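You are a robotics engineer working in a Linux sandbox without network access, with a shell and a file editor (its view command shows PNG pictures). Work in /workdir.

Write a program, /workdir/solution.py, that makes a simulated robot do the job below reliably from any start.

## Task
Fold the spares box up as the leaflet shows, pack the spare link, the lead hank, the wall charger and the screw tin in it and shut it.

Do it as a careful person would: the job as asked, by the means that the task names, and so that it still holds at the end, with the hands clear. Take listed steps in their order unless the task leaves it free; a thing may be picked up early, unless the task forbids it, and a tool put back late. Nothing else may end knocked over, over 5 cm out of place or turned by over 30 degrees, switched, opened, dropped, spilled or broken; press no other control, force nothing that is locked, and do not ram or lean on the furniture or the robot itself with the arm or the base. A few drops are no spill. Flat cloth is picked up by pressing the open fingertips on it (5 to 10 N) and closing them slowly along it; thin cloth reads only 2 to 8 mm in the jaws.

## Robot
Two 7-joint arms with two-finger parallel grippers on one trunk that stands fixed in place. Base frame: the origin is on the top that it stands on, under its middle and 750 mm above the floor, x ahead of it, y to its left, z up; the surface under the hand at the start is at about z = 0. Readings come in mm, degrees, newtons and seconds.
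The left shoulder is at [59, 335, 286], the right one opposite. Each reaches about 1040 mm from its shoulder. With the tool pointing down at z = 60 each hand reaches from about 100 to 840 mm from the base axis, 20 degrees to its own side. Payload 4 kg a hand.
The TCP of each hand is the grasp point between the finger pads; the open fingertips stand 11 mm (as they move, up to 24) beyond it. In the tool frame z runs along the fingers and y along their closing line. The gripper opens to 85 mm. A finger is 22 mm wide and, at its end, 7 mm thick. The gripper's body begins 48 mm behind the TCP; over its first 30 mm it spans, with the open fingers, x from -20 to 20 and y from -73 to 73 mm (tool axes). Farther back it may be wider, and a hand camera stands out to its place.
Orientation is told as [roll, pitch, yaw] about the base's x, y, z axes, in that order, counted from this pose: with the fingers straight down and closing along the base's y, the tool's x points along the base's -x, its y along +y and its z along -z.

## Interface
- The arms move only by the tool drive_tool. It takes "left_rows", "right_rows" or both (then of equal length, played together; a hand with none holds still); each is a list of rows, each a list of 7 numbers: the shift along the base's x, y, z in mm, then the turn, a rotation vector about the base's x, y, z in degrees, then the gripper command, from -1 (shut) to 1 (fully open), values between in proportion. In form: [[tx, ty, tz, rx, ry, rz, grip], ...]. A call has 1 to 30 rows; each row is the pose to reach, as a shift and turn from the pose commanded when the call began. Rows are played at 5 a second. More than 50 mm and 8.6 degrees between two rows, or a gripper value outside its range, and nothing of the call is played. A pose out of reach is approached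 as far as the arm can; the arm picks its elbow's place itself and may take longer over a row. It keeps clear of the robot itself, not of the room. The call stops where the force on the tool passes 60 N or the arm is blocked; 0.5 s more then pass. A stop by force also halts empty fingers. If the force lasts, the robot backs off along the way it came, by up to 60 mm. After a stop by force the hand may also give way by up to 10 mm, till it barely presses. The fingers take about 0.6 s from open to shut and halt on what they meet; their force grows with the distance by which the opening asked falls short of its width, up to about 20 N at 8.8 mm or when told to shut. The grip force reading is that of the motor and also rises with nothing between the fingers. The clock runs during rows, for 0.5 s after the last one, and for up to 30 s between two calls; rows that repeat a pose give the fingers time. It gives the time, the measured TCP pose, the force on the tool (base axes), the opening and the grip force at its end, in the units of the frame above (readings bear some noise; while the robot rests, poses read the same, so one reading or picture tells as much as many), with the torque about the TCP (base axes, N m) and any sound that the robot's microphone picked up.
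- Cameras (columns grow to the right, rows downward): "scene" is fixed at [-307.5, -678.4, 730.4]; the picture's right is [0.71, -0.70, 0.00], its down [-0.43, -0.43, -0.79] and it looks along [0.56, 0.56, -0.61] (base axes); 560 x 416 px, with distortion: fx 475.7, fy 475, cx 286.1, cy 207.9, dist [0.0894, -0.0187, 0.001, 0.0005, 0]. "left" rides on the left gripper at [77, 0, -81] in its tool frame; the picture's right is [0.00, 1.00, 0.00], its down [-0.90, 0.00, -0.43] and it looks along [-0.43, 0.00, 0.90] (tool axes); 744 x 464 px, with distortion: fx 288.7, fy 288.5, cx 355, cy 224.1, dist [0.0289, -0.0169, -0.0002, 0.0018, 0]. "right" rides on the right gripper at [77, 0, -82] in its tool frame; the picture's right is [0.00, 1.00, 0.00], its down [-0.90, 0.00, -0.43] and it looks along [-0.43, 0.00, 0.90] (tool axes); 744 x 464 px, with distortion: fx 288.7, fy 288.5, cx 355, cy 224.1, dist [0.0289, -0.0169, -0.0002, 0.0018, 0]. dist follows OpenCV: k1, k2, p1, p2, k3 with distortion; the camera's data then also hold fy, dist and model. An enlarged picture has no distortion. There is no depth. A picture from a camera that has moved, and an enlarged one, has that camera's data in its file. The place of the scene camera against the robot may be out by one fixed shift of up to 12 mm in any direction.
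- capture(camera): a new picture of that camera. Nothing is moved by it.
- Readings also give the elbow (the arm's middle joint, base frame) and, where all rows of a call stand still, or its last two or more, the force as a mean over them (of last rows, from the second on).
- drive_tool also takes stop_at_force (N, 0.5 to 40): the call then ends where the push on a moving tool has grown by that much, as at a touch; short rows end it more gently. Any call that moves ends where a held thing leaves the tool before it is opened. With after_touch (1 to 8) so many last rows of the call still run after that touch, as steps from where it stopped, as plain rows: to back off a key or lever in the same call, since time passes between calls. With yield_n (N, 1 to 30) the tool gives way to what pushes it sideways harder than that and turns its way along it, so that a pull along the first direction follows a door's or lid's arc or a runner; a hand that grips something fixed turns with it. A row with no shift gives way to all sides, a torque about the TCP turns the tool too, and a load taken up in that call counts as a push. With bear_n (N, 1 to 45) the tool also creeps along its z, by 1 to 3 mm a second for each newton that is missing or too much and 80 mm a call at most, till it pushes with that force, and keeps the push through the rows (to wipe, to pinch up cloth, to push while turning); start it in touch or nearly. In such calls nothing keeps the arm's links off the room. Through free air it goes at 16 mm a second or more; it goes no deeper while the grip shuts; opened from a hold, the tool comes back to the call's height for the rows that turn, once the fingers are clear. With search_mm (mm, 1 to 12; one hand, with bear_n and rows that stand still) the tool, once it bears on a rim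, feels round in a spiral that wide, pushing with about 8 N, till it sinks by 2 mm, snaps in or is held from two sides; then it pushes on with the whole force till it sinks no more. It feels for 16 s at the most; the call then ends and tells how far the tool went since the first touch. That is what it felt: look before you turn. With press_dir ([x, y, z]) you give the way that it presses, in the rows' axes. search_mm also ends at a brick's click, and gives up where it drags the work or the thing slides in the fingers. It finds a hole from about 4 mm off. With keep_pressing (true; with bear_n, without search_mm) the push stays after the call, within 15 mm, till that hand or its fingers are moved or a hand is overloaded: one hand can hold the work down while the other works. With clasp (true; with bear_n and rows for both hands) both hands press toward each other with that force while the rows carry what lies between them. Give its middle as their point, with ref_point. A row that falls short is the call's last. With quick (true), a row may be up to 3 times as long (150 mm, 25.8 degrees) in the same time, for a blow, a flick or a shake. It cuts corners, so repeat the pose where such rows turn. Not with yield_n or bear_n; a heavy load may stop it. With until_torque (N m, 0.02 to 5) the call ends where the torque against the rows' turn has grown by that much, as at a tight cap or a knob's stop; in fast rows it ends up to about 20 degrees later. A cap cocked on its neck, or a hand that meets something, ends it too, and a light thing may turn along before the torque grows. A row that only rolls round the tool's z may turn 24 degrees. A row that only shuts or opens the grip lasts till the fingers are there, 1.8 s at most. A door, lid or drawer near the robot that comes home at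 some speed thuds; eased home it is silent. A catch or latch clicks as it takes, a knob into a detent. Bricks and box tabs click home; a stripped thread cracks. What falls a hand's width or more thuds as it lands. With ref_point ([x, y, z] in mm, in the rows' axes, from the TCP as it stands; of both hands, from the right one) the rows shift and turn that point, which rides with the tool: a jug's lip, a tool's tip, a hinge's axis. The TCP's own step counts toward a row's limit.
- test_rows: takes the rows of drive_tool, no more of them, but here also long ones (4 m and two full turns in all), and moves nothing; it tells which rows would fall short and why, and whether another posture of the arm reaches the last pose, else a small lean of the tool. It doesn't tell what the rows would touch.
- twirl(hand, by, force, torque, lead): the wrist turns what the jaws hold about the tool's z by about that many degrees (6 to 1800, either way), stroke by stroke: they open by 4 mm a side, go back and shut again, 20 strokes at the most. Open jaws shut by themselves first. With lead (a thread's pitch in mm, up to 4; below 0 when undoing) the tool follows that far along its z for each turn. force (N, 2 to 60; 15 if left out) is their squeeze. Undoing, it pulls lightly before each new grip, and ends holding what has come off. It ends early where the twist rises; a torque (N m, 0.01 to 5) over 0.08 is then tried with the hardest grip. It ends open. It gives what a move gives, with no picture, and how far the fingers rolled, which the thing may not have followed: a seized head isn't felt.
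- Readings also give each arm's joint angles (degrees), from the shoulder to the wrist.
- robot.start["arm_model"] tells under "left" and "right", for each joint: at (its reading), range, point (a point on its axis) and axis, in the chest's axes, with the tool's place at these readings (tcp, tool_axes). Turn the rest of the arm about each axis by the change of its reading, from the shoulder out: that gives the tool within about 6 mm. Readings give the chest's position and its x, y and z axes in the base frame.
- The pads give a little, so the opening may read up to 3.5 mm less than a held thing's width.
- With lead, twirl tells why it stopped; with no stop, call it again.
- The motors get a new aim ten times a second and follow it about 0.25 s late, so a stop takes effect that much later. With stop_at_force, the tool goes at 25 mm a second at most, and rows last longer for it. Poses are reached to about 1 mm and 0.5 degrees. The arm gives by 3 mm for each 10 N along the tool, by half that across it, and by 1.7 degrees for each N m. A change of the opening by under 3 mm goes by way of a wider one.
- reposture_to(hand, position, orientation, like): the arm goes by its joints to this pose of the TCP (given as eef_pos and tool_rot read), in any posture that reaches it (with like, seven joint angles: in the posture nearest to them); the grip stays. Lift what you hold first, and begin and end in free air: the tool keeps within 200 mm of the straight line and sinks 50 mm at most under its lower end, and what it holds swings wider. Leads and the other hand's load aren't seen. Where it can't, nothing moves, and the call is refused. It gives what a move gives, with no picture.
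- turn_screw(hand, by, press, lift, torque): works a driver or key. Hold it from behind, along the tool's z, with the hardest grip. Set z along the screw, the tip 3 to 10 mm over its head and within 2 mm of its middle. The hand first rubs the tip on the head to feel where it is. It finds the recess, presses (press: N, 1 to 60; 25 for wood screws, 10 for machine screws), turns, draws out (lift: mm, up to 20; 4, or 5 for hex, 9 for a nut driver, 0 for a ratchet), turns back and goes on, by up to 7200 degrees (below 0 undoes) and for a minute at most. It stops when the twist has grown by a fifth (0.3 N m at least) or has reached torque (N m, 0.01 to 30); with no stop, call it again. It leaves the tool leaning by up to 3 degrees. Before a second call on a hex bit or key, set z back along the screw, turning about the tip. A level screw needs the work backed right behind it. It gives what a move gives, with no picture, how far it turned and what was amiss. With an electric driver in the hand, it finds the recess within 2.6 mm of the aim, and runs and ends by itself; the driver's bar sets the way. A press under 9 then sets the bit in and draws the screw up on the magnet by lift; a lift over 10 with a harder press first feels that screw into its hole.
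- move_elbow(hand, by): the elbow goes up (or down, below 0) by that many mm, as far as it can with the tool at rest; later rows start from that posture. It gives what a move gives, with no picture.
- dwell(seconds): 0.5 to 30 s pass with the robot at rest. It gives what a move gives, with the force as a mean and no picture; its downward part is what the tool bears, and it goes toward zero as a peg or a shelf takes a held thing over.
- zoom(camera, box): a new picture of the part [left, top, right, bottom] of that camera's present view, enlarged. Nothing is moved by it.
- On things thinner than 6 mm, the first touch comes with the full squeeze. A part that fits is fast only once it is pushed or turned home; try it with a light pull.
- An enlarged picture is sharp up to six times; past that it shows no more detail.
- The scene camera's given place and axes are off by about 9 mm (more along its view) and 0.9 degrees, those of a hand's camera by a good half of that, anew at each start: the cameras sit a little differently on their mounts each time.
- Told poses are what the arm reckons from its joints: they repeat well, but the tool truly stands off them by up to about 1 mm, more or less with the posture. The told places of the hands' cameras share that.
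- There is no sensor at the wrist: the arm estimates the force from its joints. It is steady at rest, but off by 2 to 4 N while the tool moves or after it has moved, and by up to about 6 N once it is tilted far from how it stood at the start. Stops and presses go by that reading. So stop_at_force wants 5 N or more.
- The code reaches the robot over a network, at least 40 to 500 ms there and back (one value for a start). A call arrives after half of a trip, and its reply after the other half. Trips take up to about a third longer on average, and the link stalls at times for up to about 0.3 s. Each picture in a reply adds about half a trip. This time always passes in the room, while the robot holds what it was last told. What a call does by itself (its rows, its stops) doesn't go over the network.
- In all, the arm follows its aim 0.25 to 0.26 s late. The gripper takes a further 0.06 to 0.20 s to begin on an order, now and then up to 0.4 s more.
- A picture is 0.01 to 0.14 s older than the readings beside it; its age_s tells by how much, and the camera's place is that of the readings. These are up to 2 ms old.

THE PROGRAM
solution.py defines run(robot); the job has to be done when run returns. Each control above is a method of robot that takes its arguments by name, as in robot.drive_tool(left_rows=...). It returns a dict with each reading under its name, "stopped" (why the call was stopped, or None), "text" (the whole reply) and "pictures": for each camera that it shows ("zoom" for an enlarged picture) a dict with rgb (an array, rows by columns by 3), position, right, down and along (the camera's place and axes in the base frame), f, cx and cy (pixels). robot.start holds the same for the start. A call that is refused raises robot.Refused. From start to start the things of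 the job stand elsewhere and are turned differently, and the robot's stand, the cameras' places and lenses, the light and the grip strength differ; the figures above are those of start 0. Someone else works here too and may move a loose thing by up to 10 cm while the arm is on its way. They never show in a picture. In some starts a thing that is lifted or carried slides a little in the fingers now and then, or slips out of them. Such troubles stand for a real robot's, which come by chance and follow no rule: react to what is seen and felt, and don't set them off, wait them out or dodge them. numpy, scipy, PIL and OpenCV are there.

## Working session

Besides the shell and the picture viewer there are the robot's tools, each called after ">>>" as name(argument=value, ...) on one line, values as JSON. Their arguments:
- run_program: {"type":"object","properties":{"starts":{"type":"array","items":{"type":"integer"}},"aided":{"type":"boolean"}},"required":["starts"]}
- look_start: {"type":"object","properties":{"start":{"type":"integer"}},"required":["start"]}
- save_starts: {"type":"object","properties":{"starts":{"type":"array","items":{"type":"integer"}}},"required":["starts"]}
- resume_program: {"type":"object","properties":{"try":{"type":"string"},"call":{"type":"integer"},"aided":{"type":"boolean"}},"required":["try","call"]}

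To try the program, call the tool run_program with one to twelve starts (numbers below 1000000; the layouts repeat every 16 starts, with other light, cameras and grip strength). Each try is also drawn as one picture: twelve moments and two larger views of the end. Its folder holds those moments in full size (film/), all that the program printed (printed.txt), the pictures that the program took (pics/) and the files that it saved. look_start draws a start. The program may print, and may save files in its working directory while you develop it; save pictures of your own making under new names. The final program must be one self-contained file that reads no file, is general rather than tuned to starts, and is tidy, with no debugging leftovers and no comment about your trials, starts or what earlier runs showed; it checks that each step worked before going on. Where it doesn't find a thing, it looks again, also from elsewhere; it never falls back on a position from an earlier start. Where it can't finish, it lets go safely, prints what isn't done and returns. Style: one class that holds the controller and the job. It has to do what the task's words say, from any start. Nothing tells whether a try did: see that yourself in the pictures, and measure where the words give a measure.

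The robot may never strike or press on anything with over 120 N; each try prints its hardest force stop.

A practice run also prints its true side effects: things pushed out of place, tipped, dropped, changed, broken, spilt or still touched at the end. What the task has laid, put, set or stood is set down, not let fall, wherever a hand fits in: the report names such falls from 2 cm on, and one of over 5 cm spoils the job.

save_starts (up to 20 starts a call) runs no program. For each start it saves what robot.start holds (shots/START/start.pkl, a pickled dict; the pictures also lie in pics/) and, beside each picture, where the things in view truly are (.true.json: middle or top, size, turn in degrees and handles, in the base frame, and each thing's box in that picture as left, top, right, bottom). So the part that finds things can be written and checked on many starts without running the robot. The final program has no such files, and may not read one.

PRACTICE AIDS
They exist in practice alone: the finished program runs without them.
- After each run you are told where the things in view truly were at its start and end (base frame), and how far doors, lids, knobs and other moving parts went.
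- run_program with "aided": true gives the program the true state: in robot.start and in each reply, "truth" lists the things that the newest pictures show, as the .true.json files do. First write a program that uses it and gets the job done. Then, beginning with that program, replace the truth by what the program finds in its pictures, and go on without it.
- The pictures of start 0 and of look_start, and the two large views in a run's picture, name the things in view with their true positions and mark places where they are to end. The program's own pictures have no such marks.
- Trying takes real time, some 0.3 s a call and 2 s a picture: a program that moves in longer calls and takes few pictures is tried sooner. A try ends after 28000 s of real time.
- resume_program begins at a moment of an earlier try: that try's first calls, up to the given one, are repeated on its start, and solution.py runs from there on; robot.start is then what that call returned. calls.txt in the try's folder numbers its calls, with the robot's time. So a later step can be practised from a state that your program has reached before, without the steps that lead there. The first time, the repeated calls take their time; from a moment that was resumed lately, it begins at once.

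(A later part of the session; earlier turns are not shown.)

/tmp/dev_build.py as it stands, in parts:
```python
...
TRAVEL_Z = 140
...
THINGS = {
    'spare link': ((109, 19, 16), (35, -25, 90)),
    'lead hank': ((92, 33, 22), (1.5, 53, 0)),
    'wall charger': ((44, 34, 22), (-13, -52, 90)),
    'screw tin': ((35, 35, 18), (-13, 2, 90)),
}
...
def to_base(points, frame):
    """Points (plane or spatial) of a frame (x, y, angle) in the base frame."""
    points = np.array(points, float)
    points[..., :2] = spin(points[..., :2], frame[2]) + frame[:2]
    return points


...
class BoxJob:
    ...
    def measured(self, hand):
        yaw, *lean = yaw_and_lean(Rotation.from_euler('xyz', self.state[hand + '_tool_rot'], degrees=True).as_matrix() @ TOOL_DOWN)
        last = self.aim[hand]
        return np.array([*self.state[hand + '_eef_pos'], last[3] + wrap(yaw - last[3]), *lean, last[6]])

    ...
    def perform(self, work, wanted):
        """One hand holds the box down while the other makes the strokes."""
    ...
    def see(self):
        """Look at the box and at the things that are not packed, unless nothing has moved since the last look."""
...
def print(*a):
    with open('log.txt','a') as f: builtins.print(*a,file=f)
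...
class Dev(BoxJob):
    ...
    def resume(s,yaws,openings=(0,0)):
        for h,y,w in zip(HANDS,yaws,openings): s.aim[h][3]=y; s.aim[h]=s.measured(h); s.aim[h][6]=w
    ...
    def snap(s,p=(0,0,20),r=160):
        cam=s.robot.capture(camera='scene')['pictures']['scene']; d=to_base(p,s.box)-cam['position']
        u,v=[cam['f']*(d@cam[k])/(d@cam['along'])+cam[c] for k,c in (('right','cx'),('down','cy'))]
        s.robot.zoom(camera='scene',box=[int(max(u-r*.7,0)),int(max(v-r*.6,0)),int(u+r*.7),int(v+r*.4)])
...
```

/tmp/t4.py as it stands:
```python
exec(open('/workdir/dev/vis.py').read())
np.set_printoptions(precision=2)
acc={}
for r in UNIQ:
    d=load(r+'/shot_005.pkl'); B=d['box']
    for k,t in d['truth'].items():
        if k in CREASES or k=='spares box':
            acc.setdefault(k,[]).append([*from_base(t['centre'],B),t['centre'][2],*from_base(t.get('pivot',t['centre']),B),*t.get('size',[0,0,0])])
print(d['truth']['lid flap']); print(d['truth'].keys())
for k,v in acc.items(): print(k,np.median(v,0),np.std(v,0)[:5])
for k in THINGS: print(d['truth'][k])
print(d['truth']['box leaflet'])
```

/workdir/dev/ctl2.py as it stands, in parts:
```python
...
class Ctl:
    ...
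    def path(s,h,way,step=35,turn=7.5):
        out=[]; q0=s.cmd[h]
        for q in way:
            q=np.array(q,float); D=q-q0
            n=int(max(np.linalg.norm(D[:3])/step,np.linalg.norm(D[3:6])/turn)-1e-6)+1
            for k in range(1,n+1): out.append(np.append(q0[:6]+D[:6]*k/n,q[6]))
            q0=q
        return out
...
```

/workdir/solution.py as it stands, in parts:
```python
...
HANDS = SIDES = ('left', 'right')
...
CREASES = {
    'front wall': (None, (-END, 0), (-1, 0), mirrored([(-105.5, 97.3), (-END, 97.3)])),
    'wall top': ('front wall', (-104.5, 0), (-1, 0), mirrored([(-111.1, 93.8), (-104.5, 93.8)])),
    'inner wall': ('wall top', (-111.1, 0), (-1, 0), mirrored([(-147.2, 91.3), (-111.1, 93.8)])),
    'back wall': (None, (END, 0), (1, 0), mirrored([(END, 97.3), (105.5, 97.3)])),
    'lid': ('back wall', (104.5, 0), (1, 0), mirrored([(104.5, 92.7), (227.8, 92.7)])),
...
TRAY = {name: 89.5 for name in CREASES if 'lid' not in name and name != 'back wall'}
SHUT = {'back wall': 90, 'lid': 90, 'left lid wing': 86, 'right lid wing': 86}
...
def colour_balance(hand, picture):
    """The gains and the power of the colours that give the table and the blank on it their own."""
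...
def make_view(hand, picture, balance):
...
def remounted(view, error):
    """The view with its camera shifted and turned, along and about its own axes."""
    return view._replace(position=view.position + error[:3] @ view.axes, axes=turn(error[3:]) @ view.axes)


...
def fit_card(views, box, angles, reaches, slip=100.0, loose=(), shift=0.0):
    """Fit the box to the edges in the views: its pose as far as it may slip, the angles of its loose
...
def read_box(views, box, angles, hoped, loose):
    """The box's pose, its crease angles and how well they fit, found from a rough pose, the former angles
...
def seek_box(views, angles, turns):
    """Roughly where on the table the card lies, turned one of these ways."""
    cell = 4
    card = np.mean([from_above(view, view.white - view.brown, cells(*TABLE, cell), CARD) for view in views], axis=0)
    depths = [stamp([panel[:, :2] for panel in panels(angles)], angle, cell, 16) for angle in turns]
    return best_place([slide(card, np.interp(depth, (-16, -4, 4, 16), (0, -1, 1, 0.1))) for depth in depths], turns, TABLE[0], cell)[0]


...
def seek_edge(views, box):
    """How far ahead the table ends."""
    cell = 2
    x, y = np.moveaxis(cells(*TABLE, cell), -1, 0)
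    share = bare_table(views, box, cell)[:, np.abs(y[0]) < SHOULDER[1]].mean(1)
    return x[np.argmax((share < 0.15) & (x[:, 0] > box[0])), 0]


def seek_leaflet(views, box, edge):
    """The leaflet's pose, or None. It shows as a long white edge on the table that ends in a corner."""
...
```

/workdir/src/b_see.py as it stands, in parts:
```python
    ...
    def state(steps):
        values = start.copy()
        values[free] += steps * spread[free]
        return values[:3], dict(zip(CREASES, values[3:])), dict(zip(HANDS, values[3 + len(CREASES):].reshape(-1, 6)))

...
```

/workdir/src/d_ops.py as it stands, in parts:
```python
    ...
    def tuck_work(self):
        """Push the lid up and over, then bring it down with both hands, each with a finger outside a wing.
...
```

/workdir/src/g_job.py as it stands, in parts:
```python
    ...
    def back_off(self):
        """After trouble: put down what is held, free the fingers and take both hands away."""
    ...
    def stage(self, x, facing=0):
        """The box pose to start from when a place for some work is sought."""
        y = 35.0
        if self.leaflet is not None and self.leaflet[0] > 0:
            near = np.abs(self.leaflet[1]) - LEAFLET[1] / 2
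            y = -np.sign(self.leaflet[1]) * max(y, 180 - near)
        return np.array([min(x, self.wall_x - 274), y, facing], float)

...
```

View /workdir/dev/m132.png

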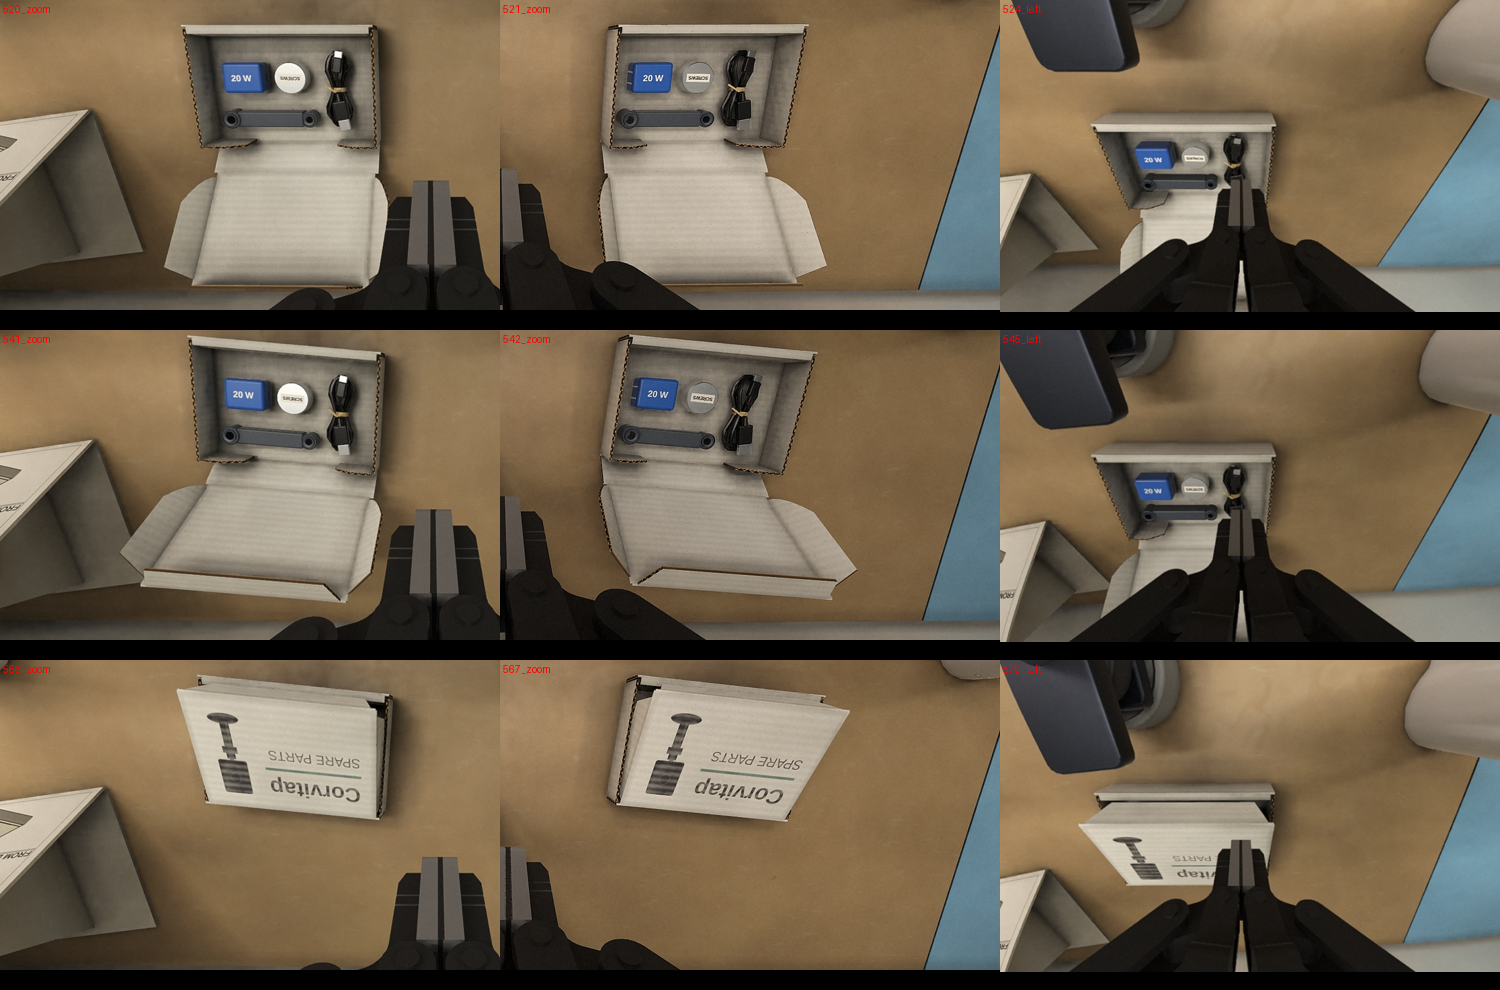

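```bash
cd /workdir; cat mk2.sh; ls src; cat src/z_dev.py | head -120; cat src/s110.py | head -60; cat src/t4.py
```

```text
#!/bin/bash
cd /workdir/src; cat [a-y]_*.py z_dev.py "$@" > ../solution.py; python3 -m pyflakes ../solution.py 2>/dev/null | head
a_head.py
b_model.py
b_see.py
c_ctl.py
d_ops.py
e_things.py
f_look.py
g_job.py
s110.py
t1.py
t10.py
t10b.py
t10c.py
t11.py
t2.py
t3.py
t4.py
t5.py
t6.py
t7.py
t8.py
t9.py
z_dev.py


import builtins, time
def print(*a):
    with open('log.txt','a') as f: builtins.print(*a,file=f)
np.set_printoptions(suppress=True,precision=1,linewidth=200)
SHORT={'left side':'SL','right side':'SR','left front ear':'eLF','right front ear':'eRF','left back ear':'eLB','right back ear':'eRB','front wall':'h1','wall top':'h2','inner wall':'h3','back wall':'BW','lid':'lid','lid flap':'flap','left lid wing':'WL','right lid wing':'WR'}
class Dev(BoxJob):
    verbose=True; spy=False
    def __init__(s,robot):
        s.calls=0; super().__init__(Counter(robot,s)); s.truth={}; s.last={}; s.note(s.state); s.infold=False
    def resume(s,yaws,openings=(0,0)):
        for h,y,w in zip(HANDS,yaws,openings): s.aim[h][3]=y; s.aim[h]=s.measured(h); s.aim[h][6]=w
    def note(s,r):
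        s.now=set()
        for t in r.get('truth') or []: n=t['name'].replace('spares box ',''); s.truth[n]=t; s.now.add(n)
        if 'lid' in s.now and 'back wall' not in s.now and s.box is not None and 'pivot' in s.truth['lid']:
            p=s.truth['lid']['pivot']; B=s.true_box(); b=np.degrees(np.arctan2(p[2]-1.5,from_base(p,s.box if B is None else B)[0]-END))
            if p[2]>3: s.truth['back wall']=dict(s.truth.get('back wall',{}),now=round(b,1)); s.now.add('BWx')
    def true_box(s):
        L={'spares box':(0,0),'back wall':(66.6,0),'front wall':(-66.6,0),'left side':(0,96.45),'right side':(0,-96.45)}
        for n,q,par in (('lid',(104.5,0),['back wall']),('lid flap',(227.5,0),['back wall','lid'])):
            if all(k in s.truth and abs(s.truth[k]['now'])<2 for k in par): L[n]=q
        ks=[k for k in L if k in s.now]
        if len(ks)<2: return None
        A=np.array([L[k] for k in ks],float); P=np.array([s.truth[k].get('pivot',s.truth[k]['centre'])[:2] for k in ks])
        a=np.degrees(np.angle((((P-P.mean(0))@[1,1j])*np.conj((A-A.mean(0))@[1,1j])).sum()))
        return np.array([*(P.mean(0)-spin(A.mean(0),a)),a])
    def go(s,hand,poses,step=35.,**o):
        n=len(s.heard)
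        try: return super().go(hand,poses,step,**o)
        finally:
            r=s.state; s.note(r); now=s.now
            if s.spy and r[hand+'_eef_pos'][2]<200 and abs(r[hand+'_eef_pos'][2]-140)>2: s.note(s.robot.capture(camera='scene')); s.now|=now
            a={SHORT[k]:s.truth[k]['now'] for k in s.truth if k in SHORT}
            ch=' '.join('%s=%.0f'%(k,v) for k,v in sorted(a.items()) if abs(v-s.last.get(k,0))>1.9 and not s.last.__setitem__(k,v))
            b=s.true_box()
            if b is not None and not np.allclose(s.last.get('box',0),b,atol=1.5): s.last['box']=b; ch+=' box'+str(b)
            m=s.measured(hand); B=s.box if s.box is not None else np.zeros(3)
            g=lambda v:'('+','.join('%.0f'%x for x in v)+')'
            F=np.array(r[hand+'_wrist_force']); e=m[:3]-s.aim[hand][:3]
            if s.verbose and (m[2]<240 or ch or r['stopped']): print('%4.0f %s p%s e%s F%s w%.0f g%.0f'%(r['time'],hand[0],g([*from_base(m,B),m[2]]),g([*spin(e[:2],-B[2]),e[2]]),g([*spin(F[:2],-B[2]),F[2]]),r[hand+'_gripper_width'],r[hand+'_grip_force']),(r['stopped'] or '')[:70],s.heard[n:],'>>',ch)
    def drive(s,paths,**o):
        if len(paths)==1: return super().drive(paths,**o)
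        try: return super().drive(paths,**o)
        finally:
            r=s.state; s.note(r)
            if s.spy: s.snap((20,0,50),70); s.note(s.robot.capture(camera='scene'))
            a={SHORT[k]:s.truth[k]['now'] for k in s.truth if k in SHORT}
            ch=' '.join('%s=%.0f'%(k,v) for k,v in sorted(a.items()) if abs(v-s.last.get(k,0))>.9 and not s.last.__setitem__(k,v))
            g=lambda v:'('+','.join('%.0f'%x for x in v)+')'; B=s.box
            print('%4.0f'%r['time'],*['%s p%s F%s'%(h[0],g([*from_base(s.measured(h),B),s.measured(h)[2]]),g(r[h+'_wrist_force'])) for h in HANDS],(r['stopped'] or '')[:70],[l for l in r['text'].splitlines() if l.startswith('heard')],'>>',ch,s.true_box())
    def swing(s,hand,pose):
        t=s.state['time']; a=s.aim[hand]
        try: ok=super().swing(hand,pose)
        except Trouble: print(s.state['text']); raise
        s.note(s.state)
        print('%4.0f %s swing'%(s.state['time'],hand[0]),ok,a[:4],'->',pose[:6],'dt %.1f'%(s.state['time']-t),'e',(s.measured(hand)-pose)[:6],'dq',(s.state[hand+'_joint angles']-posture(hand,pose)).round())
        return ok
    def back_off(s):
        print(s.state['text']); super().back_off()
    def set_up(s,work,wanted):
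        t=time.process_time(); c=super().set_up(work,wanted)
        print('  cast',c[0],'start',c[1][0][0],'hold',c[2],'press',c[3],'box',s.box,'cpu %.1f'%(time.process_time()-t)); return c
    def move_box(s,goal,*a):
        print('  move box',s.box,'->',goal,*a); return super().move_box(goal,*a)
    def snap(s,p=(0,0,20),r=160):
        cam=s.robot.capture(camera='scene')['pictures']['scene']; d=to_base(p,s.box)-cam['position']
        u,v=[cam['f']*(d@cam[k])/(d@cam['along'])+cam[c] for k,c in (('right','cx'),('down','cy'))]
        s.robot.zoom(camera='scene',box=[int(max(u-r*.7,0)),int(max(v-r*.6,0)),int(u+r*.7),int(v+r*.4)])
    def until(s,what,*a):
        print('==',what,'call',s.calls); s.spy=False; return super().until(what,*a)
    def plan_carry(s,name,goals):
        t=time.process_time(); p=super().plan_carry(name,goals)
        print('  carry',name,s.things[name],p and (p[0],p[1][0],p[1][-1]),'cpu %.1f'%(time.process_time()-t)); return p
    def logsee(s,views,fit=None):
        b=s.true_box(); a={SHORT[k]:(s.angles[k],s.truth[k]['now']) for k in CREASES if k in s.truth}
        print('  seen',s.box,'err',None if b is None else wrap(s.box-b),'q %.2f'%card_score(views,s.box,s.angles).mean(),' '.join('%s=%.0f/%.0f'%(k,*v) for k,v in a.items() if max(map(abs,v))>2))
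    def view(s,hand):
        r=s.robot.capture(camera=hand); s.note(r); return s.to_view(hand,r['pictures'][hand])
    def see_box(s,views):
        super().see_box(views); s.logsee(views)
    def see_things(s,views):
        super().see_things(views)
        e={n:np.array([*(p[:2]-s.truth[n]['centre'][:2]),wrap(p[2]-s.truth[n]['yaw'],180)*(n!='screw tin')]) for n,p in s.things.items() if n in s.truth and n not in s.packed}
        bad={n:v for n,v in e.items() if np.abs(v).max()>3.5}; miss=[n for n in THINGS if n not in s.things]
        if bad or miss: print('  THINGS',bad,'missing',miss)
    def survey(s):
        super().survey(); b=s.true_box()
        print('survey',s.box,'err',None if b is None else wrap(s.box-b),'edge',s.edge_x,s.wall_x,'leaflet',s.leaflet,s.truth.get('box leaflet',{}).get('centre'),s.mounts,s.home_errors,'call',s.calls)
class Counter:
    def __init__(s,robot,owner): s.r=robot; s.o=owner; s.start=robot.start; s.Refused=robot.Refused
    def __getattr__(s,n):
        f=getattr(s.r,n)
        def g(*a,**k):
            s.o.calls+=1
            try: return f(*a,**k)
            except s.Refused as e: print('REFUSED',n,e); raise
        return g
S110={'bal': {'left': [[0.8337891101837158, 1.0, 1.343315839767456], 0.8964459428314999], 'right': [[0.8414596319198608, 1.0, 1.3112376928329468], 1.0939630518930252]}, 'mounts': {'left': [3.5865807028349987, 5.0290453625982225, -8.346934499331987, -0.23659352736356007, 0.1537595181708278, 0.038013984908795165], 'right': [0.7764548963435773, -3.00047008698603, 1.6943202212130384, -0.5271168322324751, -0.15773236470851165, 0.021835323806052413]}, 'home': {'left': [-0.42700931292584127, 0.34153692133610536, 0.6398848242579798, -0.003430193946793714, 0.03930038183417592, 0.022934965941136257], 'right': [0.07345232719159837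, 0.08712119351167603, 0.802135225223896, -0.03370491324172767, -0.04190805352103719, -0.0302197770692599]}, 'edge': 348.0, 'st': {'521': [[127.91847237772843, 23.58946725527691, 4.149293433275769], {'front wall': 89.5, 'wall top': 89.5, 'inner wall': 89.5, 'back wall': 0.0, 'lid': 0.0, 'lid flap': 88.09113894119731, 'left side': 89.5, 'left front ear': 89.5, 'left back ear': 89.5, 'left lid wing': 59.93299608148846, 'right side': 89.5, 'right front ear': 89.5, 'right back ear': 89.5, 'right lid wing': 120.0074068721527}], '536': [[175.55690100425485, 34.711976310371085, 0.10933849064072076], {'front wall': 89.5, 'wall top': 89.5, 'inner wall': 89.5, 'back wall': 0.0, 'lid': 0.0, 'lid flap': 90.96906245530437, 'left side': 89.5, 'left front ear': 89.5, 'left back ear': 89.5, 'left lid wing': 59.86948906766541, 'right side': 89.5, 'right front ear': 89.5, 'right back ear': 89.5, 'right lid wing': 119.97481327155506}], '555': [[175.7192830863357, 36.436955067929205, 0.0928762025505789], {'front wall': 89.5, 'wall top': 89.5, 'inner wall': 89.5, 'back wall': 26.188128282976827, 'lid': 10.787504310963795, 'lid flap': 91.24985686745396, 'left side': 89.5, 'left front ear': 89.5, 'left back ear': 89.5, 'left lid wing': 59.509802228281615, 'right side': 89.5, 'right front ear': 89.5, 'right back ear': 89.5, 'right lid wing': 48.103380544284455}], '574': [[175.6768309962744, 37.79659740041852, -0.3513328293424929], {'front wall': 89.5, 'wall top': 89.5, 'inner wall': 89.5, 'back wall': 32.36441318237688, 'lid': 20.671604050840763, 'lid flap': 81.70693397169407, 'left side': 89.5, 'left front ear': 89.5, 'left back ear': 89.5, 'left lid wing': 60.39569711663279, 'right side': 89.5, 'right front ear': 89.5, 'right back ear': 89.5, 'right lid wing': 48.05026954354758}], '589': [[214.984088436559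, 35.15935236359468, 0.07709777665029881], {'front wall': 89.5, 'wall top': 89.5, 'inner wall': 89.5, 'back wall': 31.46846149382167, 'lid': 21.974403034116698, 'lid flap': 82.73827369189738, 'left side': 89.5, 'left front ear': 89.5, 'left back ear': 89.5, 'left lid wing': 60.3396932494857, 'right side': 89.5, 'right front ear': 89.5, 'right back ear': 89.5, 'right lid wing': 46.971407523109924}], '615': [[212.6068418002713, 36.90605097258844, -0.4174169956905256], {'front wall': 89.5, 'wall top': 89.5, 'inner wall': 89.5, 'back wall': 26.47538796259555, 'lid': 61.03258239768113, 'lid flap': 79.47879839808499, 'left side': 89.5, 'left front ear': 89.5, 'left back ear': 89.5, 'left lid wing': 35.08288539002468, 'right side': 89.5, 'right front ear': 89.5, 'right back ear': 89.5, 'right lid wing': 30.555884466297744}]}}
def revive(robot,cls=None):
    c=(cls or Dev)(robot); S=S110; t=robot.start['time']
    c.resume((0,0))
    for h in HANDS: c.aim[h]=c.home(h)
    c.balances={h:(np.array(b[0]),b[1]) for h,b in S['bal'].items()}
    c.mounts={h:np.array(m) for h,m in S['mounts'].items()}; c.home_errors={h:np.array(m) for h,m in S['home'].items()}
    c.edge_x=S['edge']; c.leaflet=np.array([-120,340,180.])
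    box,ang=S['st']['536' if t<1400 else '589' if t<1500 else '615']
    c.box=np.array(box); c.angles=dict(ang); c.packed=list(THINGS)
    if t<1400: c.angles.update({'left lid wing':46,'right lid wing':46})
    c.things={n:np.array([*to_base(v[1][:2],c.box),v[1][2]]) for n,v in THINGS.items()}
    c.loose={'left lid wing','right lid wing','lid flap'}|({'lid','back wall'} if t>1400 else set())
    if t>1400: c.height=TRAVEL_Z+65
    return c
def run(robot):
    c=Dev(robot); c.do()
    c.state=c.robot.dwell(seconds=20); c.note(c.robot.capture(camera='scene'))
    print('END calls',c.calls,c.state['time'],'cpu %.0f'%time.process_time(),{k:c.truth.get(k,{}).get('now') for k in ('lid','back wall','lid flap','left lid wing','right lid wing')})
```

```bash
cd /workdir; ls dev; cat dev/lidtest.py; ls -t dev/*.py | head -5
```

```text
arm.py
base.py
cover.py
ctl.py
ctl2.py
d1.py
d2.py
d3.py
e1.py
e10.py
e11.py
e12.py
e13.py
e14.py
e15.py
e16.py
e17.py
e18.py
e19.py
e2.py
e20.py
e21.py
e22.py
e23.py
e3.py
e4.py
e5.py
e6.py
e7.py
e8.py
e9.py
ends.png
ends.py
evalbox.py
evalleaf.py
evalthing.py
lid
lid2
lidset.py
lidset2.py
lidtest.py
m.png
m132.png
m72.png
m74.png
m74b.png
miss.png
miss.py
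o110.png
ops.py
ops2.py
r110b.py
r110c.py
replay110.py
s110.json
seq.png
seq.py
shots.py
stagemap.py
true_local.json
true_pose.json
vis.py
z110.png
import sys,glob,pickle,os
sys.path.insert(0,'/workdir')
from solution import *
import solution as S
from multiprocessing import Pool
np.set_printoptions(suppress=True,precision=1,linewidth=200)
ang=dict.fromkeys(CREASES,0.); ang.update(TRAY); ang.update({'left lid wing':46,'right lid wing':46,'lid flap':91})
loose={'left lid wing','right lid wing','lid flap','back wall','lid'}
def data(f): return [(b,s,[View(*v)._replace(white=View(*v).white.astype(np.float32),brown=View(*v).brown.astype(np.float32)) for v in vs]) for b,s,vs in pickle.load(open(f,'rb'))]
show=lambda a:'(%.0f,%.0f f%.0f w%.0f,%.0f)'%tuple(a[k] for k in ('back wall','lid','lid flap','left lid wing','right lid wing'))
def one(f):
    cv2.setNumThreads(1)
    D=data(f); out=[]; a=ang; last=None
    for b,s,vs in D[:3]:
        hoped={} if s==last else {'back wall':22,'lid':2} if s=='lift' else {'back wall':37,'lid':2}
        last=s
        b,a,q=read_box(vs,b,a,hoped,loose); out.append('%s@%.0f %s'%(s,b[0],show(a)))
    return os.path.basename(f)[9:-4]+' '+' | '.join(out)
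if __name__=='__main__':
    fs=[f for f in sorted(glob.glob('/workdir/dev/lid/*.pkl')) if len(sys.argv)>1 or int(f.split('start')[1][:-4])%16 in (2,3,10,14)]
    with Pool(2) as p:
        for l in p.imap(one,fs): print(l,flush=True)
dev/d3.py
dev/lidset2.py
dev/seq.py
dev/d2.py
dev/d1.py
```

```bash
cd /workdir; cat dev/lidset2.py; echo ------; cat dev/replay110.py; nproc
```

```text
"""Collect, for each unaided run, the views after packing and after the first lift."""
import sys,json,glob,pickle,os
sys.path.insert(0,'/workdir')
from solution import *
from PIL import Image
from multiprocessing import Pool
def load(f):
    p=json.load(open(f[:-3]+'json')); p['rgb']=np.array(Image.open(f).convert('RGB')); return p
def one(d):
  try:
    cv2.setNumThreads(1)
    fs=[f for f in sorted(glob.glob(d+'/pics/*.png'),key=lambda f:int(f.split('/')[-1].split('_')[0])) if not f.split('/')[-1].startswith('000') and 'scene' not in f]
    kind=[f.split('_')[-1][:-4] for f in fs]
    bal={h:colour_balance(h,load(fs[kind.index(h)])) for h in HANDS}
    V=lambda k,h=None: make_view(h or kind[k],load(fs[k]),bal[h or kind[k]])
    z=kind.index('zoom'); ang=dict.fromkeys(CREASES,0.)
    views=[V(k) for k in range(4)]
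    box,_,_=fit_card(views,seek_box(views,ang,range(-180,180,4)),ang,(16,12,8,5,3),shift=5)
    box,_,m=fit_card([V(k) for k in range(4,z-2)],box,ang,(24,16,12,8,8,5,5,3,3),shift=5)
    home=fit_card([remounted(V(z+i,h),m[h]) for i,h in enumerate(HANDS)],box,ang,(12,8,5,3,3),slip=0,shift=3)[2]
    pairs=[k for k in range(len(fs)-1) if kind[k]==kind[k+1]=='zoom'][-10:]
    W=lambda k:[remounted(V(k+i,h),m[h]+home[h]) for i,h in enumerate(HANDS)]
    ang.update(TRAY); ang.update({'left lid wing':46,'right lid wing':46,'lid flap':90})
    out=[]
    for k in pairs:
        rough=seek_box(W(k-2),{**ang,'back wall':30},range(-12,13,4)); vs=W(k)
        b=max((fit_card(vs,r,{**ang,'back wall':bw},(32,24,16,10,6,4,3))[0] for r in (rough,np.array([130,23,4.]),np.array([160,25,4.]),np.array([205,35,0.])) for bw in (0,28)),key=lambda b:card_score(vs,b,ang,MARKS[~np.isin(MARKS[:,0],carried_by('back wall'))]).sum())
        sc={bw:card_score(vs,b,{**ang,**bw_}).sum() for bw,bw_ in (('flat',{}),('lift',{'back wall':22,'lid':2}),('raise',{'back wall':34,'lid':2}),('tuck',{**SHUT,'lid':72}),('shut',SHUT))}
        out.append((k,b,max(sc,key=sc.get)))
    keep=[(b,s,[tuple(v._replace(rgb=None,white=v.white.astype(np.float16),brown=v.brown.astype(np.float16))) for v in W(k)]) for k,b,s in out ]
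    pickle.dump(keep,open('/workdir/dev/lid2/%s.pkl'%os.path.basename(d),'wb'))
    return d[-12:]+' '+' '.join('%s@%.0f'%(s,b[0]) for k,b,s in out[3:])
  except Exception as e: return d+' ERR '+repr(e)
if __name__=='__main__':
    os.makedirs('/workdir/dev/lid2',exist_ok=True)
    ds=['/workdir/runs/091_start103','/workdir/runs/091_start110','/workdir/runs/090_start94','/workdir/runs/081_start74']
    with Pool(min(8,os.cpu_count())) as p:
        for l in p.imap(one,ds): print(l,flush=True)
------
import sys,json,glob,pickle
sys.path.insert(0,'/workdir')
from solution import *
from PIL import Image
np.set_printoptions(suppress=True,precision=1,linewidth=200)
d='/workdir/runs/091_start110/pics/'
def pic(n):
    f=glob.glob(d+'%03d_*.png'%n)[0]; p=json.load(open(f[:-3]+'json')); p['rgb']=np.array(Image.open(f).convert('RGB')); return p
bal={'left':colour_balance('left',pic(9)),'right':colour_balance('right',pic(10))}
V=lambda h,n: make_view(h,pic(n),bal[h])
ang=dict.fromkeys(CREASES,0.)
views=[V('left',9),V('right',10),V('left',13),V('right',14)]
box,_,err=fit_card(views,seek_box(views,ang,range(-180,180,4)),ang,(16,12,8,5,3),shift=5)
edge=seek_edge(views[:2],box)
views=[V('left',n) for n in (18,21,24)]+[V('right',n) for n in (28,31,34)]
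box,_,mounts=fit_card(views,box,ang,(24,16,12,8,8,5,5,3,3),shift=5)
views=[remounted(V(h,n),mounts[h]) for h,n in (('left',39),('right',40))]
home=fit_card(views,box,ang,(12,8,5,3,3),slip=0,shift=3)[2]
print(box,edge,mounts,home)
ang.update(TRAY); ang.update({'left lid wing':46,'right lid wing':46,'lid flap':90})
loose={'left lid wing','right lid wing','lid flap'}
box=np.array([130,35,0.])
st={}
for n,hoped,rough in ((521,{},None),(536,{},(165,35,0)),(555,{'back wall':22,'lid':2},None),(574,{'back wall':37,'lid':2},None),(589,{},(215,35,0)),(615,{**SHUT,'lid':72},None)):
    views=[remounted(V(h,k),mounts[h]+home[h]) for h,k in (('left',n),('right',n+1))]
    loose|=set(hoped)
    box,ang,q=read_box(views,box if rough is None else np.array(rough,float),ang,hoped,loose)
    print(n,box,'%.2f'%q,{k:round(v,1) for k,v in ang.items() if k in loose})
    st[n]=(box.tolist(),{k:float(v) for k,v in ang.items()})
json.dump(dict(bal={h:[b[0].tolist(),float(b[1])] for h,b in bal.items()},mounts={h:m.tolist() for h,m in mounts.items()},home={h:m.tolist() for h,m in home.items()},edge=float(edge),st=st),open('/workdir/dev/s110.json','w'))
2
```

```bash
cd /workdir; cat > dev/replay132.py <<'E'
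import sys,json,glob
sys.path.insert(0,'/workdir')
from solution import *
from PIL import Image
np.set_printoptions(suppress=True,precision=1,linewidth=200)
d='/workdir/runs/094_start132'
def load(f):
    p=json.load(open(f[:-3]+'json')); p['rgb']=np.array(Image.open(f).convert('RGB')); return p
fs=[f for f in sorted(glob.glob(d+'/pics/*.png'),key=lambda f:int(f.split('/')[-1].split('_')[0])) if not f.split('/')[-1].startswith('000') and 'scene' not in f]
kind=[f.split('_')[-1][:-4] for f in fs]
bal={h:colour_balance(h,load(fs[kind.index(h)])) for h in HANDS}
V=lambda k,h=None: make_view(h or kind[k],load(fs[k]),bal[h or kind[k]])
z=kind.index('zoom'); ang=dict.fromkeys(CREASES,0.)
views=[V(k) for k in range(4)]
box,_,_=fit_card(views,seek_box(views,ang,range(-180,180,4)),ang,(16,12,8,5,3),shift=5)
box,_,m=fit_card([V(k) for k in range(4,z-2)],box,ang,(24,16,12,8,8,5,5,3,3),shift=5)
home=fit_card([remounted(V(z+i,h),m[h]) for i,h in enumerate(HANDS)],box,ang,(12,8,5,3,3),slip=0,shift=3)[2]
vs=[remounted(v,m[v.hand]) for v in views]
edge=seek_edge(vs[:2],box); leaf=seek_leaflet(vs,box,edge); print(box,edge,leaf)
pairs=[k for k in range(len(fs)-1) if kind[k]==kind[k+1]=='zoom'][-7:]
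W=lambda k:[remounted(V(k+i,h),m[h]+home[h]) for i,h in enumerate(HANDS)]
ang.update(TRAY); ang.update({'left lid wing':46,'right lid wing':46,'lid flap':90})
loose={'left lid wing','right lid wing','lid flap'}; st={}
for k in pairs:
    n=int(fs[k].split('/')[-1][:3])
    hoped={487:{'back wall':22,'lid':2},505:{'back wall':37,'lid':2},541:{**SHUT,'lid':72},566:{**SHUT,'lid':72},586:SHUT}.get(n,{})
    loose|=set(hoped)
    box,ang,q=max((read_box(W(k),np.array(r,float),ang,hoped,loose) for r in (box,(165,35,0),(200,35,0))),key=lambda r:r[2])
    print(n,box,'%.2f'%q,{k:round(float(v),1) for k,v in ang.items() if k in loose})
    st[n]=(box.tolist(),{k:float(v) for k,v in ang.items()})
json.dump(dict(bal={h:[b[0].tolist(),float(b[1])] for h,b in bal.items()},mounts={h:x.tolist() for h,x in m.items()},home={h:x.tolist() for h,x in home.items()},edge=float(edge),leaf=leaf.tolist(),st=st),open('/workdir/dev/s132.json','w'))
E
time python3 dev/replay132.py; cat runs/094_start132/pics/524_left.json | head -30
```

```text
[197.5  -7.  -12.2] 486.0 [ 355.8 -407.5    8. ]
468 [155.1  26.7   3.5] 0.95 {'lid flap': 90.9, 'left lid wing': 46.9, 'right lid wing': 44.6}
487 [155.1  28.7   3.4] 0.97 {'back wall': 21.0, 'lid': 1.8, 'lid flap': 90.8, 'left lid wing': 46.9, 'right lid wing': 44.7}
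505 [155.   29.4   3.3] 0.97 {'back wall': 34.2, 'lid': 2.3, 'lid flap': 91.7, 'left lid wing': 47.0, 'right lid wing': 44.7}
520 [205.5  32.8  -0. ] 0.92 {'back wall': 33.6, 'lid': 2.2, 'lid flap': 92.1, 'left lid wing': 47.3, 'right lid wing': 44.7}
541 [194.1  33.4  -5.1] 0.96 {'back wall': 44.1, 'lid': 16.9, 'lid flap': 90.8, 'left lid wing': 46.8, 'right lid wing': 45.0}
566 [186.   33.9  -5.7] 0.94 {'back wall': 91.7, 'lid': 70.4, 'lid flap': 91.9, 'left lid wing': 86.3, 'right lid wing': 86.3}
586 [188.5  33.5  -6.6] 0.82 {'back wall': 91.8, 'lid': 90.0, 'lid flap': 91.9, 'left lid wing': 86.0, 'right lid wing': 86.0}
{"position": [49.6, 92.5, 239.1], "right": [-0.0023, 1.0, 0.0009], "down": [0.8522, 0.0014, 0.5233], "along": [0.5233, 0.0019, -0.8522], "f": 288.7, "cx": 355.0, "cy": 224.1, "fy": 288.5, "dist": [0.0289, -0.0169, -0.0002, 0.0018, 0], "model": "radial", "age_s": 0.023}
real	0m33.666s
user	0m33.589s
sys	0m0.159s
```

```bash
cd /workdir; python3 - <<'E'
import json
S=json.load(open('dev/s132.json'))
open('src/s132.py','w').write('S132='+repr(S)+'''
def revive(robot,cls=None):
    c=(cls or Dev)(robot); S=S132
    c.resume((0,0))
    for h in HANDS: c.aim[h]=c.home(h)
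    c.balances={h:(np.array(b[0]),b[1]) for h,b in S['bal'].items()}
    c.mounts={h:np.array(m) for h,m in S['mounts'].items()}; c.home_errors={h:np.array(m) for h,m in S['home'].items()}
    c.edge_x=S['edge']; c.wall_x=c.edge_x+14; c.leaflet=np.array(S['leaf'])
    box,ang=S['st']['520']
    c.box=np.array(box); c.angles=dict(ang); c.packed=list(THINGS)
    c.things={n:np.array([*to_base(v[1][:2],c.box),v[1][2]]) for n,v in THINGS.items()}
    c.loose={'left lid wing','right lid wing','lid flap','lid','back wall'}
    c.height=TRAVEL_Z+65
    return c
''')
E
cat > src/t12.py <<'E'
class Slow(Dev):
    fine=False
    def go(s,hand,poses,step=35.,**o):
        if len(poses)==23:
            super().go(hand,poses[:14],step,**o); s.both()
            for k in range(14,23):
                super().go(hand,poses[k:k+1],step,**o); s.both()
                if k in (17,20,22): s.robot.capture(camera='right'); s.robot.capture(camera='left')
            s.fine=True
            return
        if s.fine and hand=='left' and len(poses)==5:
            for k in range(5):
                super().go(hand,poses[k:k+1],step,**o); s.both()
            s.fine=False
            return
        try: return super().go(hand,poses,step,**o)
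        finally: s.both()
    def both(s):
        print('      ',*['%s p%s F%s'%(h[0],s.measured(h)[:3],np.array(s.state[h+'_wrist_force'])) for h in HANDS])
def run(robot):
    c=revive(robot,Slow)
    try: c.perform(c.tuck_work(),c.stage(215))
    except Trouble as t:
        print('TROUBLE',t); print(c.state['text']); c.robot.capture(camera='right'); c.robot.capture(camera='left'); c.snap(); c.back_off()
    c.see()
E
./mk2.sh s132.py t12.py; python3 -c "import solution"
```

```text
(no output)
```

>>> resume_program(try="094_start132", call=471, aided=true)

```text
start 132: the program ran to its end; ended at 1192 s after 42 calls; force stops 0; side effects: none; picture: runs/095_start132/film.png
truly, at the start (base frame, mm): spares box middle [197.0, -7.0, 2.0], turned -102.0 degrees; lead hank middle [154.0, 215.0, 11.0], turned -15.0 degrees; screw tin middle [186.0, -190.0, 9.0], turned -91.0 degrees; box leaflet middle [357.0, -409.0, 133.0], turned -82.0 degrees; spares box left lid wing middle [384.0, 61.0, 2.0], turned to 0.0 degrees (shut 90.0, open 0.0); spares box left back ear middle [304.0, 88.0, 2.0], turned to 0.0 degrees (shut 90.0, open 0.0); spares box right lid wing middle [340.0, -146.0, 2.0], turned to 0.0 degrees (shut 90.0, open 0.0); spares box lid middle [360.0, -42.0, 2.0], turned to -0.0 degrees (shut 90.0, open 0.0); spares box lid flap middle [434.0, -58.0, 2.0], turned to 0.0 degrees (shut 90.0, open 0.0); spares box right back ear middle [256.0, -138.0, 2.0], turned to 0.0 degrees (shut 90.0, open 0.0); spares box left side middle [221.0, 106.0, 2.0], turned to 0.0 degrees (shut 90.0, open 0.0); spares box back wall middle [281.0, -25.0, 2.0], turned to -0.0 degrees (shut 90.0, open 0.0); spares box right side middle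 [173.0, -120.0, 2.0], turned to 0.0 degrees (shut 90.0, open 0.0); spares box left front ear middle [136.0, 124.0, 2.0], turned to 0.0 degrees (shut 90.0, open 0.0)
truly, at the end (base frame, mm): spares box middle [197.0, 31.0, 2.0], turned -90.0 degrees; spares box left lid wing middle [199.0, 124.0, 46.0], turned to 86.5 degrees (shut 90.0, open 0.0); spares box right lid wing middle [197.0, -61.0, 46.0], turned to 86.4 degrees (shut 90.0, open 0.0); spares box lid middle [205.0, 31.0, 59.0], turned to 71.2 degrees (shut 90.0, open 0.0); spares box left side middle [198.0, 128.0, 21.0], turned to 89.3 degrees (shut 90.0, open 0.0); spares box lid flap middle [142.0, 32.0, 64.0], turned to 90.8 degrees (shut 90.0, open 0.0); spares box right side middle [197.0, -65.0, 21.0], turned to 89.2 degrees (shut 90.0, open 0.0); spares box wall top middle [134.0, 32.0, 39.0], turned to 92.4 degrees (shut 90.0, open 0.0); spares box right back ear middle [260.0, -44.0, 21.0], turned to 90.1 degrees (shut 90.0, open 0.0); spares box back wall middle [264.0, 31.0, 21.0], turned to 90.6 degrees (shut 90.0, open 0.0); spares box inner wall middle [138.0, 32.0, 21.0], turned to 86.5 degrees (shut 90.0, open 0.0); spares box front wall middle [130.0, 32.0, 21.0], turned to 89.2 degrees (shut 90.0, open 0.0); box leaflet middle [357.0, -409.0, 133.0], turned -82.0 degrees
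truly, parts that move: spares box left lid wing turns from 90 (shut) to 0 (open) degrees: 0 at the start, 0 to 100.3 on the way, 86.5 at the end; spares box left back ear turns from 90 (shut) to 0 (open) degrees: 0 at the start, -71.8 to 172 on the way, 90.1 at the end; spares box right lid wing turns from 90 (shut) to 0 (open) degrees: 0 at the start, 0 to 88.7 on the way, 86.4 at the end; spares box lid turns from 90 (shut) to 0 (open) degrees: -0 at the start, -0.2 to 71.2 on the way, 71.2 at the end; spares box lid flap turns from 90 (shut) to 0 (open) degrees: 0 at the start, -0.2 to 172 on the way, 90.8 at the end; spares box right back ear turns from 90 (shut) to 0 (open) degrees: 0 at the start, -78.6 to 172 on the way, 90.1 at the end; spares box left side turns from 90 (shut) to 0 (open) degrees: 0 at the start, 0 to 159.8 on the way, 89.3 at the end; spares box back wall turns from 90 (shut) to 0 (open) degrees: -0 at the start, -0.8 to 90.6 on the way, 90.6 at the end
```

```bash
cd /workdir; cat runs/095_start132/log.txt | cut -c1-220
```

```text
  cast right start [221.9 -78.8  62.7   0.    0.    0.   63.5] hold [-70.6  60.   65.    0.   -6.    0.    0. ] press None box [205.5  32.8  -0. ] cpu 0.0
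1138 l swing True [210. 190. 330.   0.] -> [134.9  92.8 205.   -0.   -6.    0. ] dt 3.7 e [ 0.2  0.5 -0.3 -0.1  0.   0.1] dq [-18.   0. -17.  -0.  -0.  -0.   1.]
1139 l p(-70,60,164) e(0,-0,-0) F(-2,-0,-0) w0 g30   >> BW=34 SL=89 SR=90 WL=47 WR=45 eLB=90 eLF=90 eRB=90 eRF=90 flap=91 h1=89 h2=92 h3=86 box[205.   32.6   0.1]
       l p[135.1  92.7 164.5] F[-2.3 -0.1 -0.5] r p[ 210.6 -190.   330.2] F[ 1.  -0.4  0.2]
1142 l p(-70,61,64) e(0,1,6) F(-1,3,18) w0 g26   >> 
       l p[135.   93.4  63.9] F[-1.3  3.4 18.5] r p[ 210.6 -190.1  330.2] F[ 0.9 -0.1  0. ]
1142 l p(-71,61,64) e(-0,1,11) F(-1,4,36) w0 g26   >> 
       l p[134.8  93.4  63.7] F[-1.4  4.3 35.7] r p[ 210.6 -190.1  330.3] F[ 0.8 -0.1 -0.1]
1145 r swing True [ 210. -190.  330.   -0.] -> [427.3 -46.  205.   -0.    0.    0. ] dt 2.5 e [-0.  -0.1 -0.2  0.2  0.2  0.1] dq [-0.  1. -1. -1.  1.  1. -0.]
1147 r p(222,-79,62) e(-0,-1,-0) F(-1,0,0) w63 g0   >> 
       l p[134.9  93.2  63.7] F[-1.5  4.5 35. ] r p[427.2 -46.7  62.4] F[-1.1  0.3  0.2]
1151 r p(82,-78,146) e(0,-0,0) F(2,0,0) w63 g0   >> BW=84 lid=8
       l p[133.9  92.9  63.6] F[-2.6  4.8 34.4] r p[287.4 -45.4 146.2] F[1.7 0.1 0.5]
1152 r p(72,-78,146) e(-0,-0,0) F(2,-0,-0) w63 g0   >> BW=88
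       l p[133.9  92.8  63.6] F[-2.5  4.5 34.4] r p[277.8 -45.5 146.2] F[ 2.1 -0.1 -0.3]
1152 r p(66,-78,145) e(0,0,0) F(2,0,0) w63 g0   >> BW=90
       l p[134.   92.7  63.6] F[-2.5  4.3 33.7] r p[271.1 -45.3 145.2] F[2.3 0.3 0.2]
1154 r p(58,-79,144) e(0,-0,0) F(2,1,1) w64 g0   >> lid=10
       l p[134.   92.7  63.6] F[-2.4  4.6 34.2] r p[263.6 -46.3 143.9] F[2.4 1.2 0.9]
1154 r p(52,-79,142) e(1,0,0) F(3,1,1) w64 g1   >> lid=14
       l p[134.   92.6  63.6] F[-3.   4.4 34.8] r p[257.1 -46.2 141.8] F[2.9 1.2 1.3]
1156 r p(44,-80,140) e(0,-0,1) F(3,1,1) w64 g1   >> lid=18
       l p[133.9  92.5  63.6] F[-3.7  3.6 35.6] r p[249.3 -47.  139.6] F[2.9 1.2 1.2]
1157 r p(37,-80,135) e(0,0,0) F(3,1,2) w64 g1   >> lid=24
       l p[134.1  92.4  63.6] F[-3.4  2.9 35.2] r p[242.  -47.5 135.3] F[2.9 1.2 1.9]
1158 r p(30,-81,132) e(1,0,1) F(2,-0,2) w64 g1   >> lid=28
       l p[133.9  92.4  63.6] F[-4.1  3.4 35.1] r p[235.7 -48.1 132. ] F[ 2.4 -0.1  1.8]
1159 r p(24,-81,127) e(0,0,0) F(3,-0,2) w63 g0   >> lid=33
       l p[134.2  92.3  63.6] F[-2.6  3.1 35.4] r p[229.1 -48.5 127. ] F[ 2.6 -0.1  1.9]
1160 r p(18,-82,122) e(1,-0,0) F(3,-1,2) w63 g0   >> lid=37
       l p[134.3  92.3  63.6] F[-2.9  3.9 35.6] r p[223.8 -49.1 122.3] F[ 3.  -0.9  1.5]
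1162 l p(-71,60,64) e(-1,-1,7) F(-2,2,22) w0 g26   >> 
       l p[134.3  92.2  63.7] F[-2.   2.2 22.2] r p[223.8 -49.  122.4] F[ 2.8 -1.   1.1]
1163 l p(-70,60,64) e(-0,-1,3) F(-1,1,9) w0 g26   >> 
       l p[134.4  92.2  64. ] F[-1.4  0.6  8.7] r p[223.8 -49.  122.3] F[ 2.9 -1.   1.1]
1164 l p(-70,62,66) e(-0,1,-0) F(0,-1,-0) w0 g29   >>  box[202.4  30.6  -1.4]
       l p[134.7  93.5  65.5] F[ 0.  -0.8 -0.2] r p[223.5 -48.8 122.4] F[ 2.1 -0.3  1.4]
1164 l p(-78,61,68) e(-0,1,-1) F(-0,1,-2) w0 g29   >> 
       l p[126.7  93.4  68. ] F[-0.4  1.  -1.6] r p[223.7 -48.8 122.4] F[2.  0.  1.3]
1165 l p(-78,61,89) e(-0,-0,0) F(-2,0,-2) w0 g29   >> 
       l p[126.4  92.5  88.6] F[-2.3  0.5 -1.8] r p[223.7 -48.9 122.4] F[2.2 0.3 1.2]
1169 l p(18,82,122) e(0,0,0) F(0,-2,1) w64 g1   >> 
       l p[222.6 113.9 122.3] F[ 0.4 -2.2  1.3] r p[223.1 -48.9 122. ] F[1.2 0.3 0.3]
1172 l p(14,79,125) F(-2,7,3) r p(16,-79,124) F(1,-6,-0)  [] >> WL=98 WR=89 lid=36 [196.3  32.7   0.3]
1174 l p(-9,79,97) F(-3,6,1) r p(-9,-81,96) F(-0,-4,1)  [] >> WL=100 lid=59 [197.7  32.3  -0.3]
1176 l p(-6,83,95) F(-1,-2,0) r p(-6,-83,95) F(1,1,2)  [] >> BW=91 WL=86 WR=86 lid=58 [197.3  31.3  -0.3]
1178 l p(-4,80,79) F(-2,-1,0) r p(-4,-80,79) F(0,1,2)  [] >> lid=71 [197.3  31.3  -0.3]
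1181 l p(-4,81,119) F(-0,-1,-3) r p(-4,-81,119) F(1,0,0)  [] >>  [197.3  31.3  -0.3]
1183 r p(-4,-81,205) e(0,-0,0) F(1,-1,1) w0 g29   >>  box[197.3  31.4  -0.4]
       l p[200.3 112.9 119. ] F[-0.9 -0.9 -2.7] r p[200.7 -48.8 205. ] F[ 1.  -1.   1.3]
1186 r swing True [200.4 -48.4 205.   -4.3] -> [ 210. -190.  330.   -0.   12.   -0.] dt 2.8 e [ 0.2  0.1  0.  -0.  -0.2 -0.1] dq [-3. -0. -2. -0. -0. -0.  1.]
1188 l p(-5,81,205) e(-0,0,0) F(-2,-0,-1) w0 g28   >> 
       l p[200.1 112.6 205. ] F[-2.1 -0.1 -1. ] r p[ 210.2 -189.9  330. ] F[ 0.5 -0.5  0.6]
1190 l swing True [200.5 112.3 205.    4.3] -> [210. 190. 330.   0.  12.   0.] dt 2.3 e [-0.1  0.4  0.3  0.1 -0.   0.1] dq [ 2. -0.  2.  0.  0.  0. -0.]
  seen [197.9  31.6  -0.5] err [ 0.5  0.2 -0.2] q 0.95 h1=90/89 h2=90/92 h3=90/86 BW=92/91 lid=70/71 flap=93/91 SL=90/89 eLF=90/90 eLB=90/90 WL=87/86 SR=90/89 eRF=90/90 eRB=90/90 WR=86/86
```

```bash
cd /workdir; cat > src/t12.py <<'E'
class Slow(Dev):
    def go(s,hand,poses,step=35.,**o):
        try: return super().go(hand,poses,step,**o)
        finally: s.both()
    def both(s):
        print('      ',*['%s p%s F%s'%(h[0],s.measured(h)[:3],np.array(s.state[h+'_wrist_force'])) for h in HANDS],s.state['left_joint angles'],s.state['left_elbow'])
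def run(robot):
    c=revive(robot,Slow)
    try: c.perform(c.tuck_work(),c.stage(215))
    except Trouble as t:
        print('TROUBLE',t); print(c.state['text']); c.robot.capture(camera='right'); c.robot.capture(camera='left'); c.snap(); c.back_off()
    c.see()
E
./mk2.sh s132.py t12.py; python3 -c "import solution"
```

```text
(no output)
```

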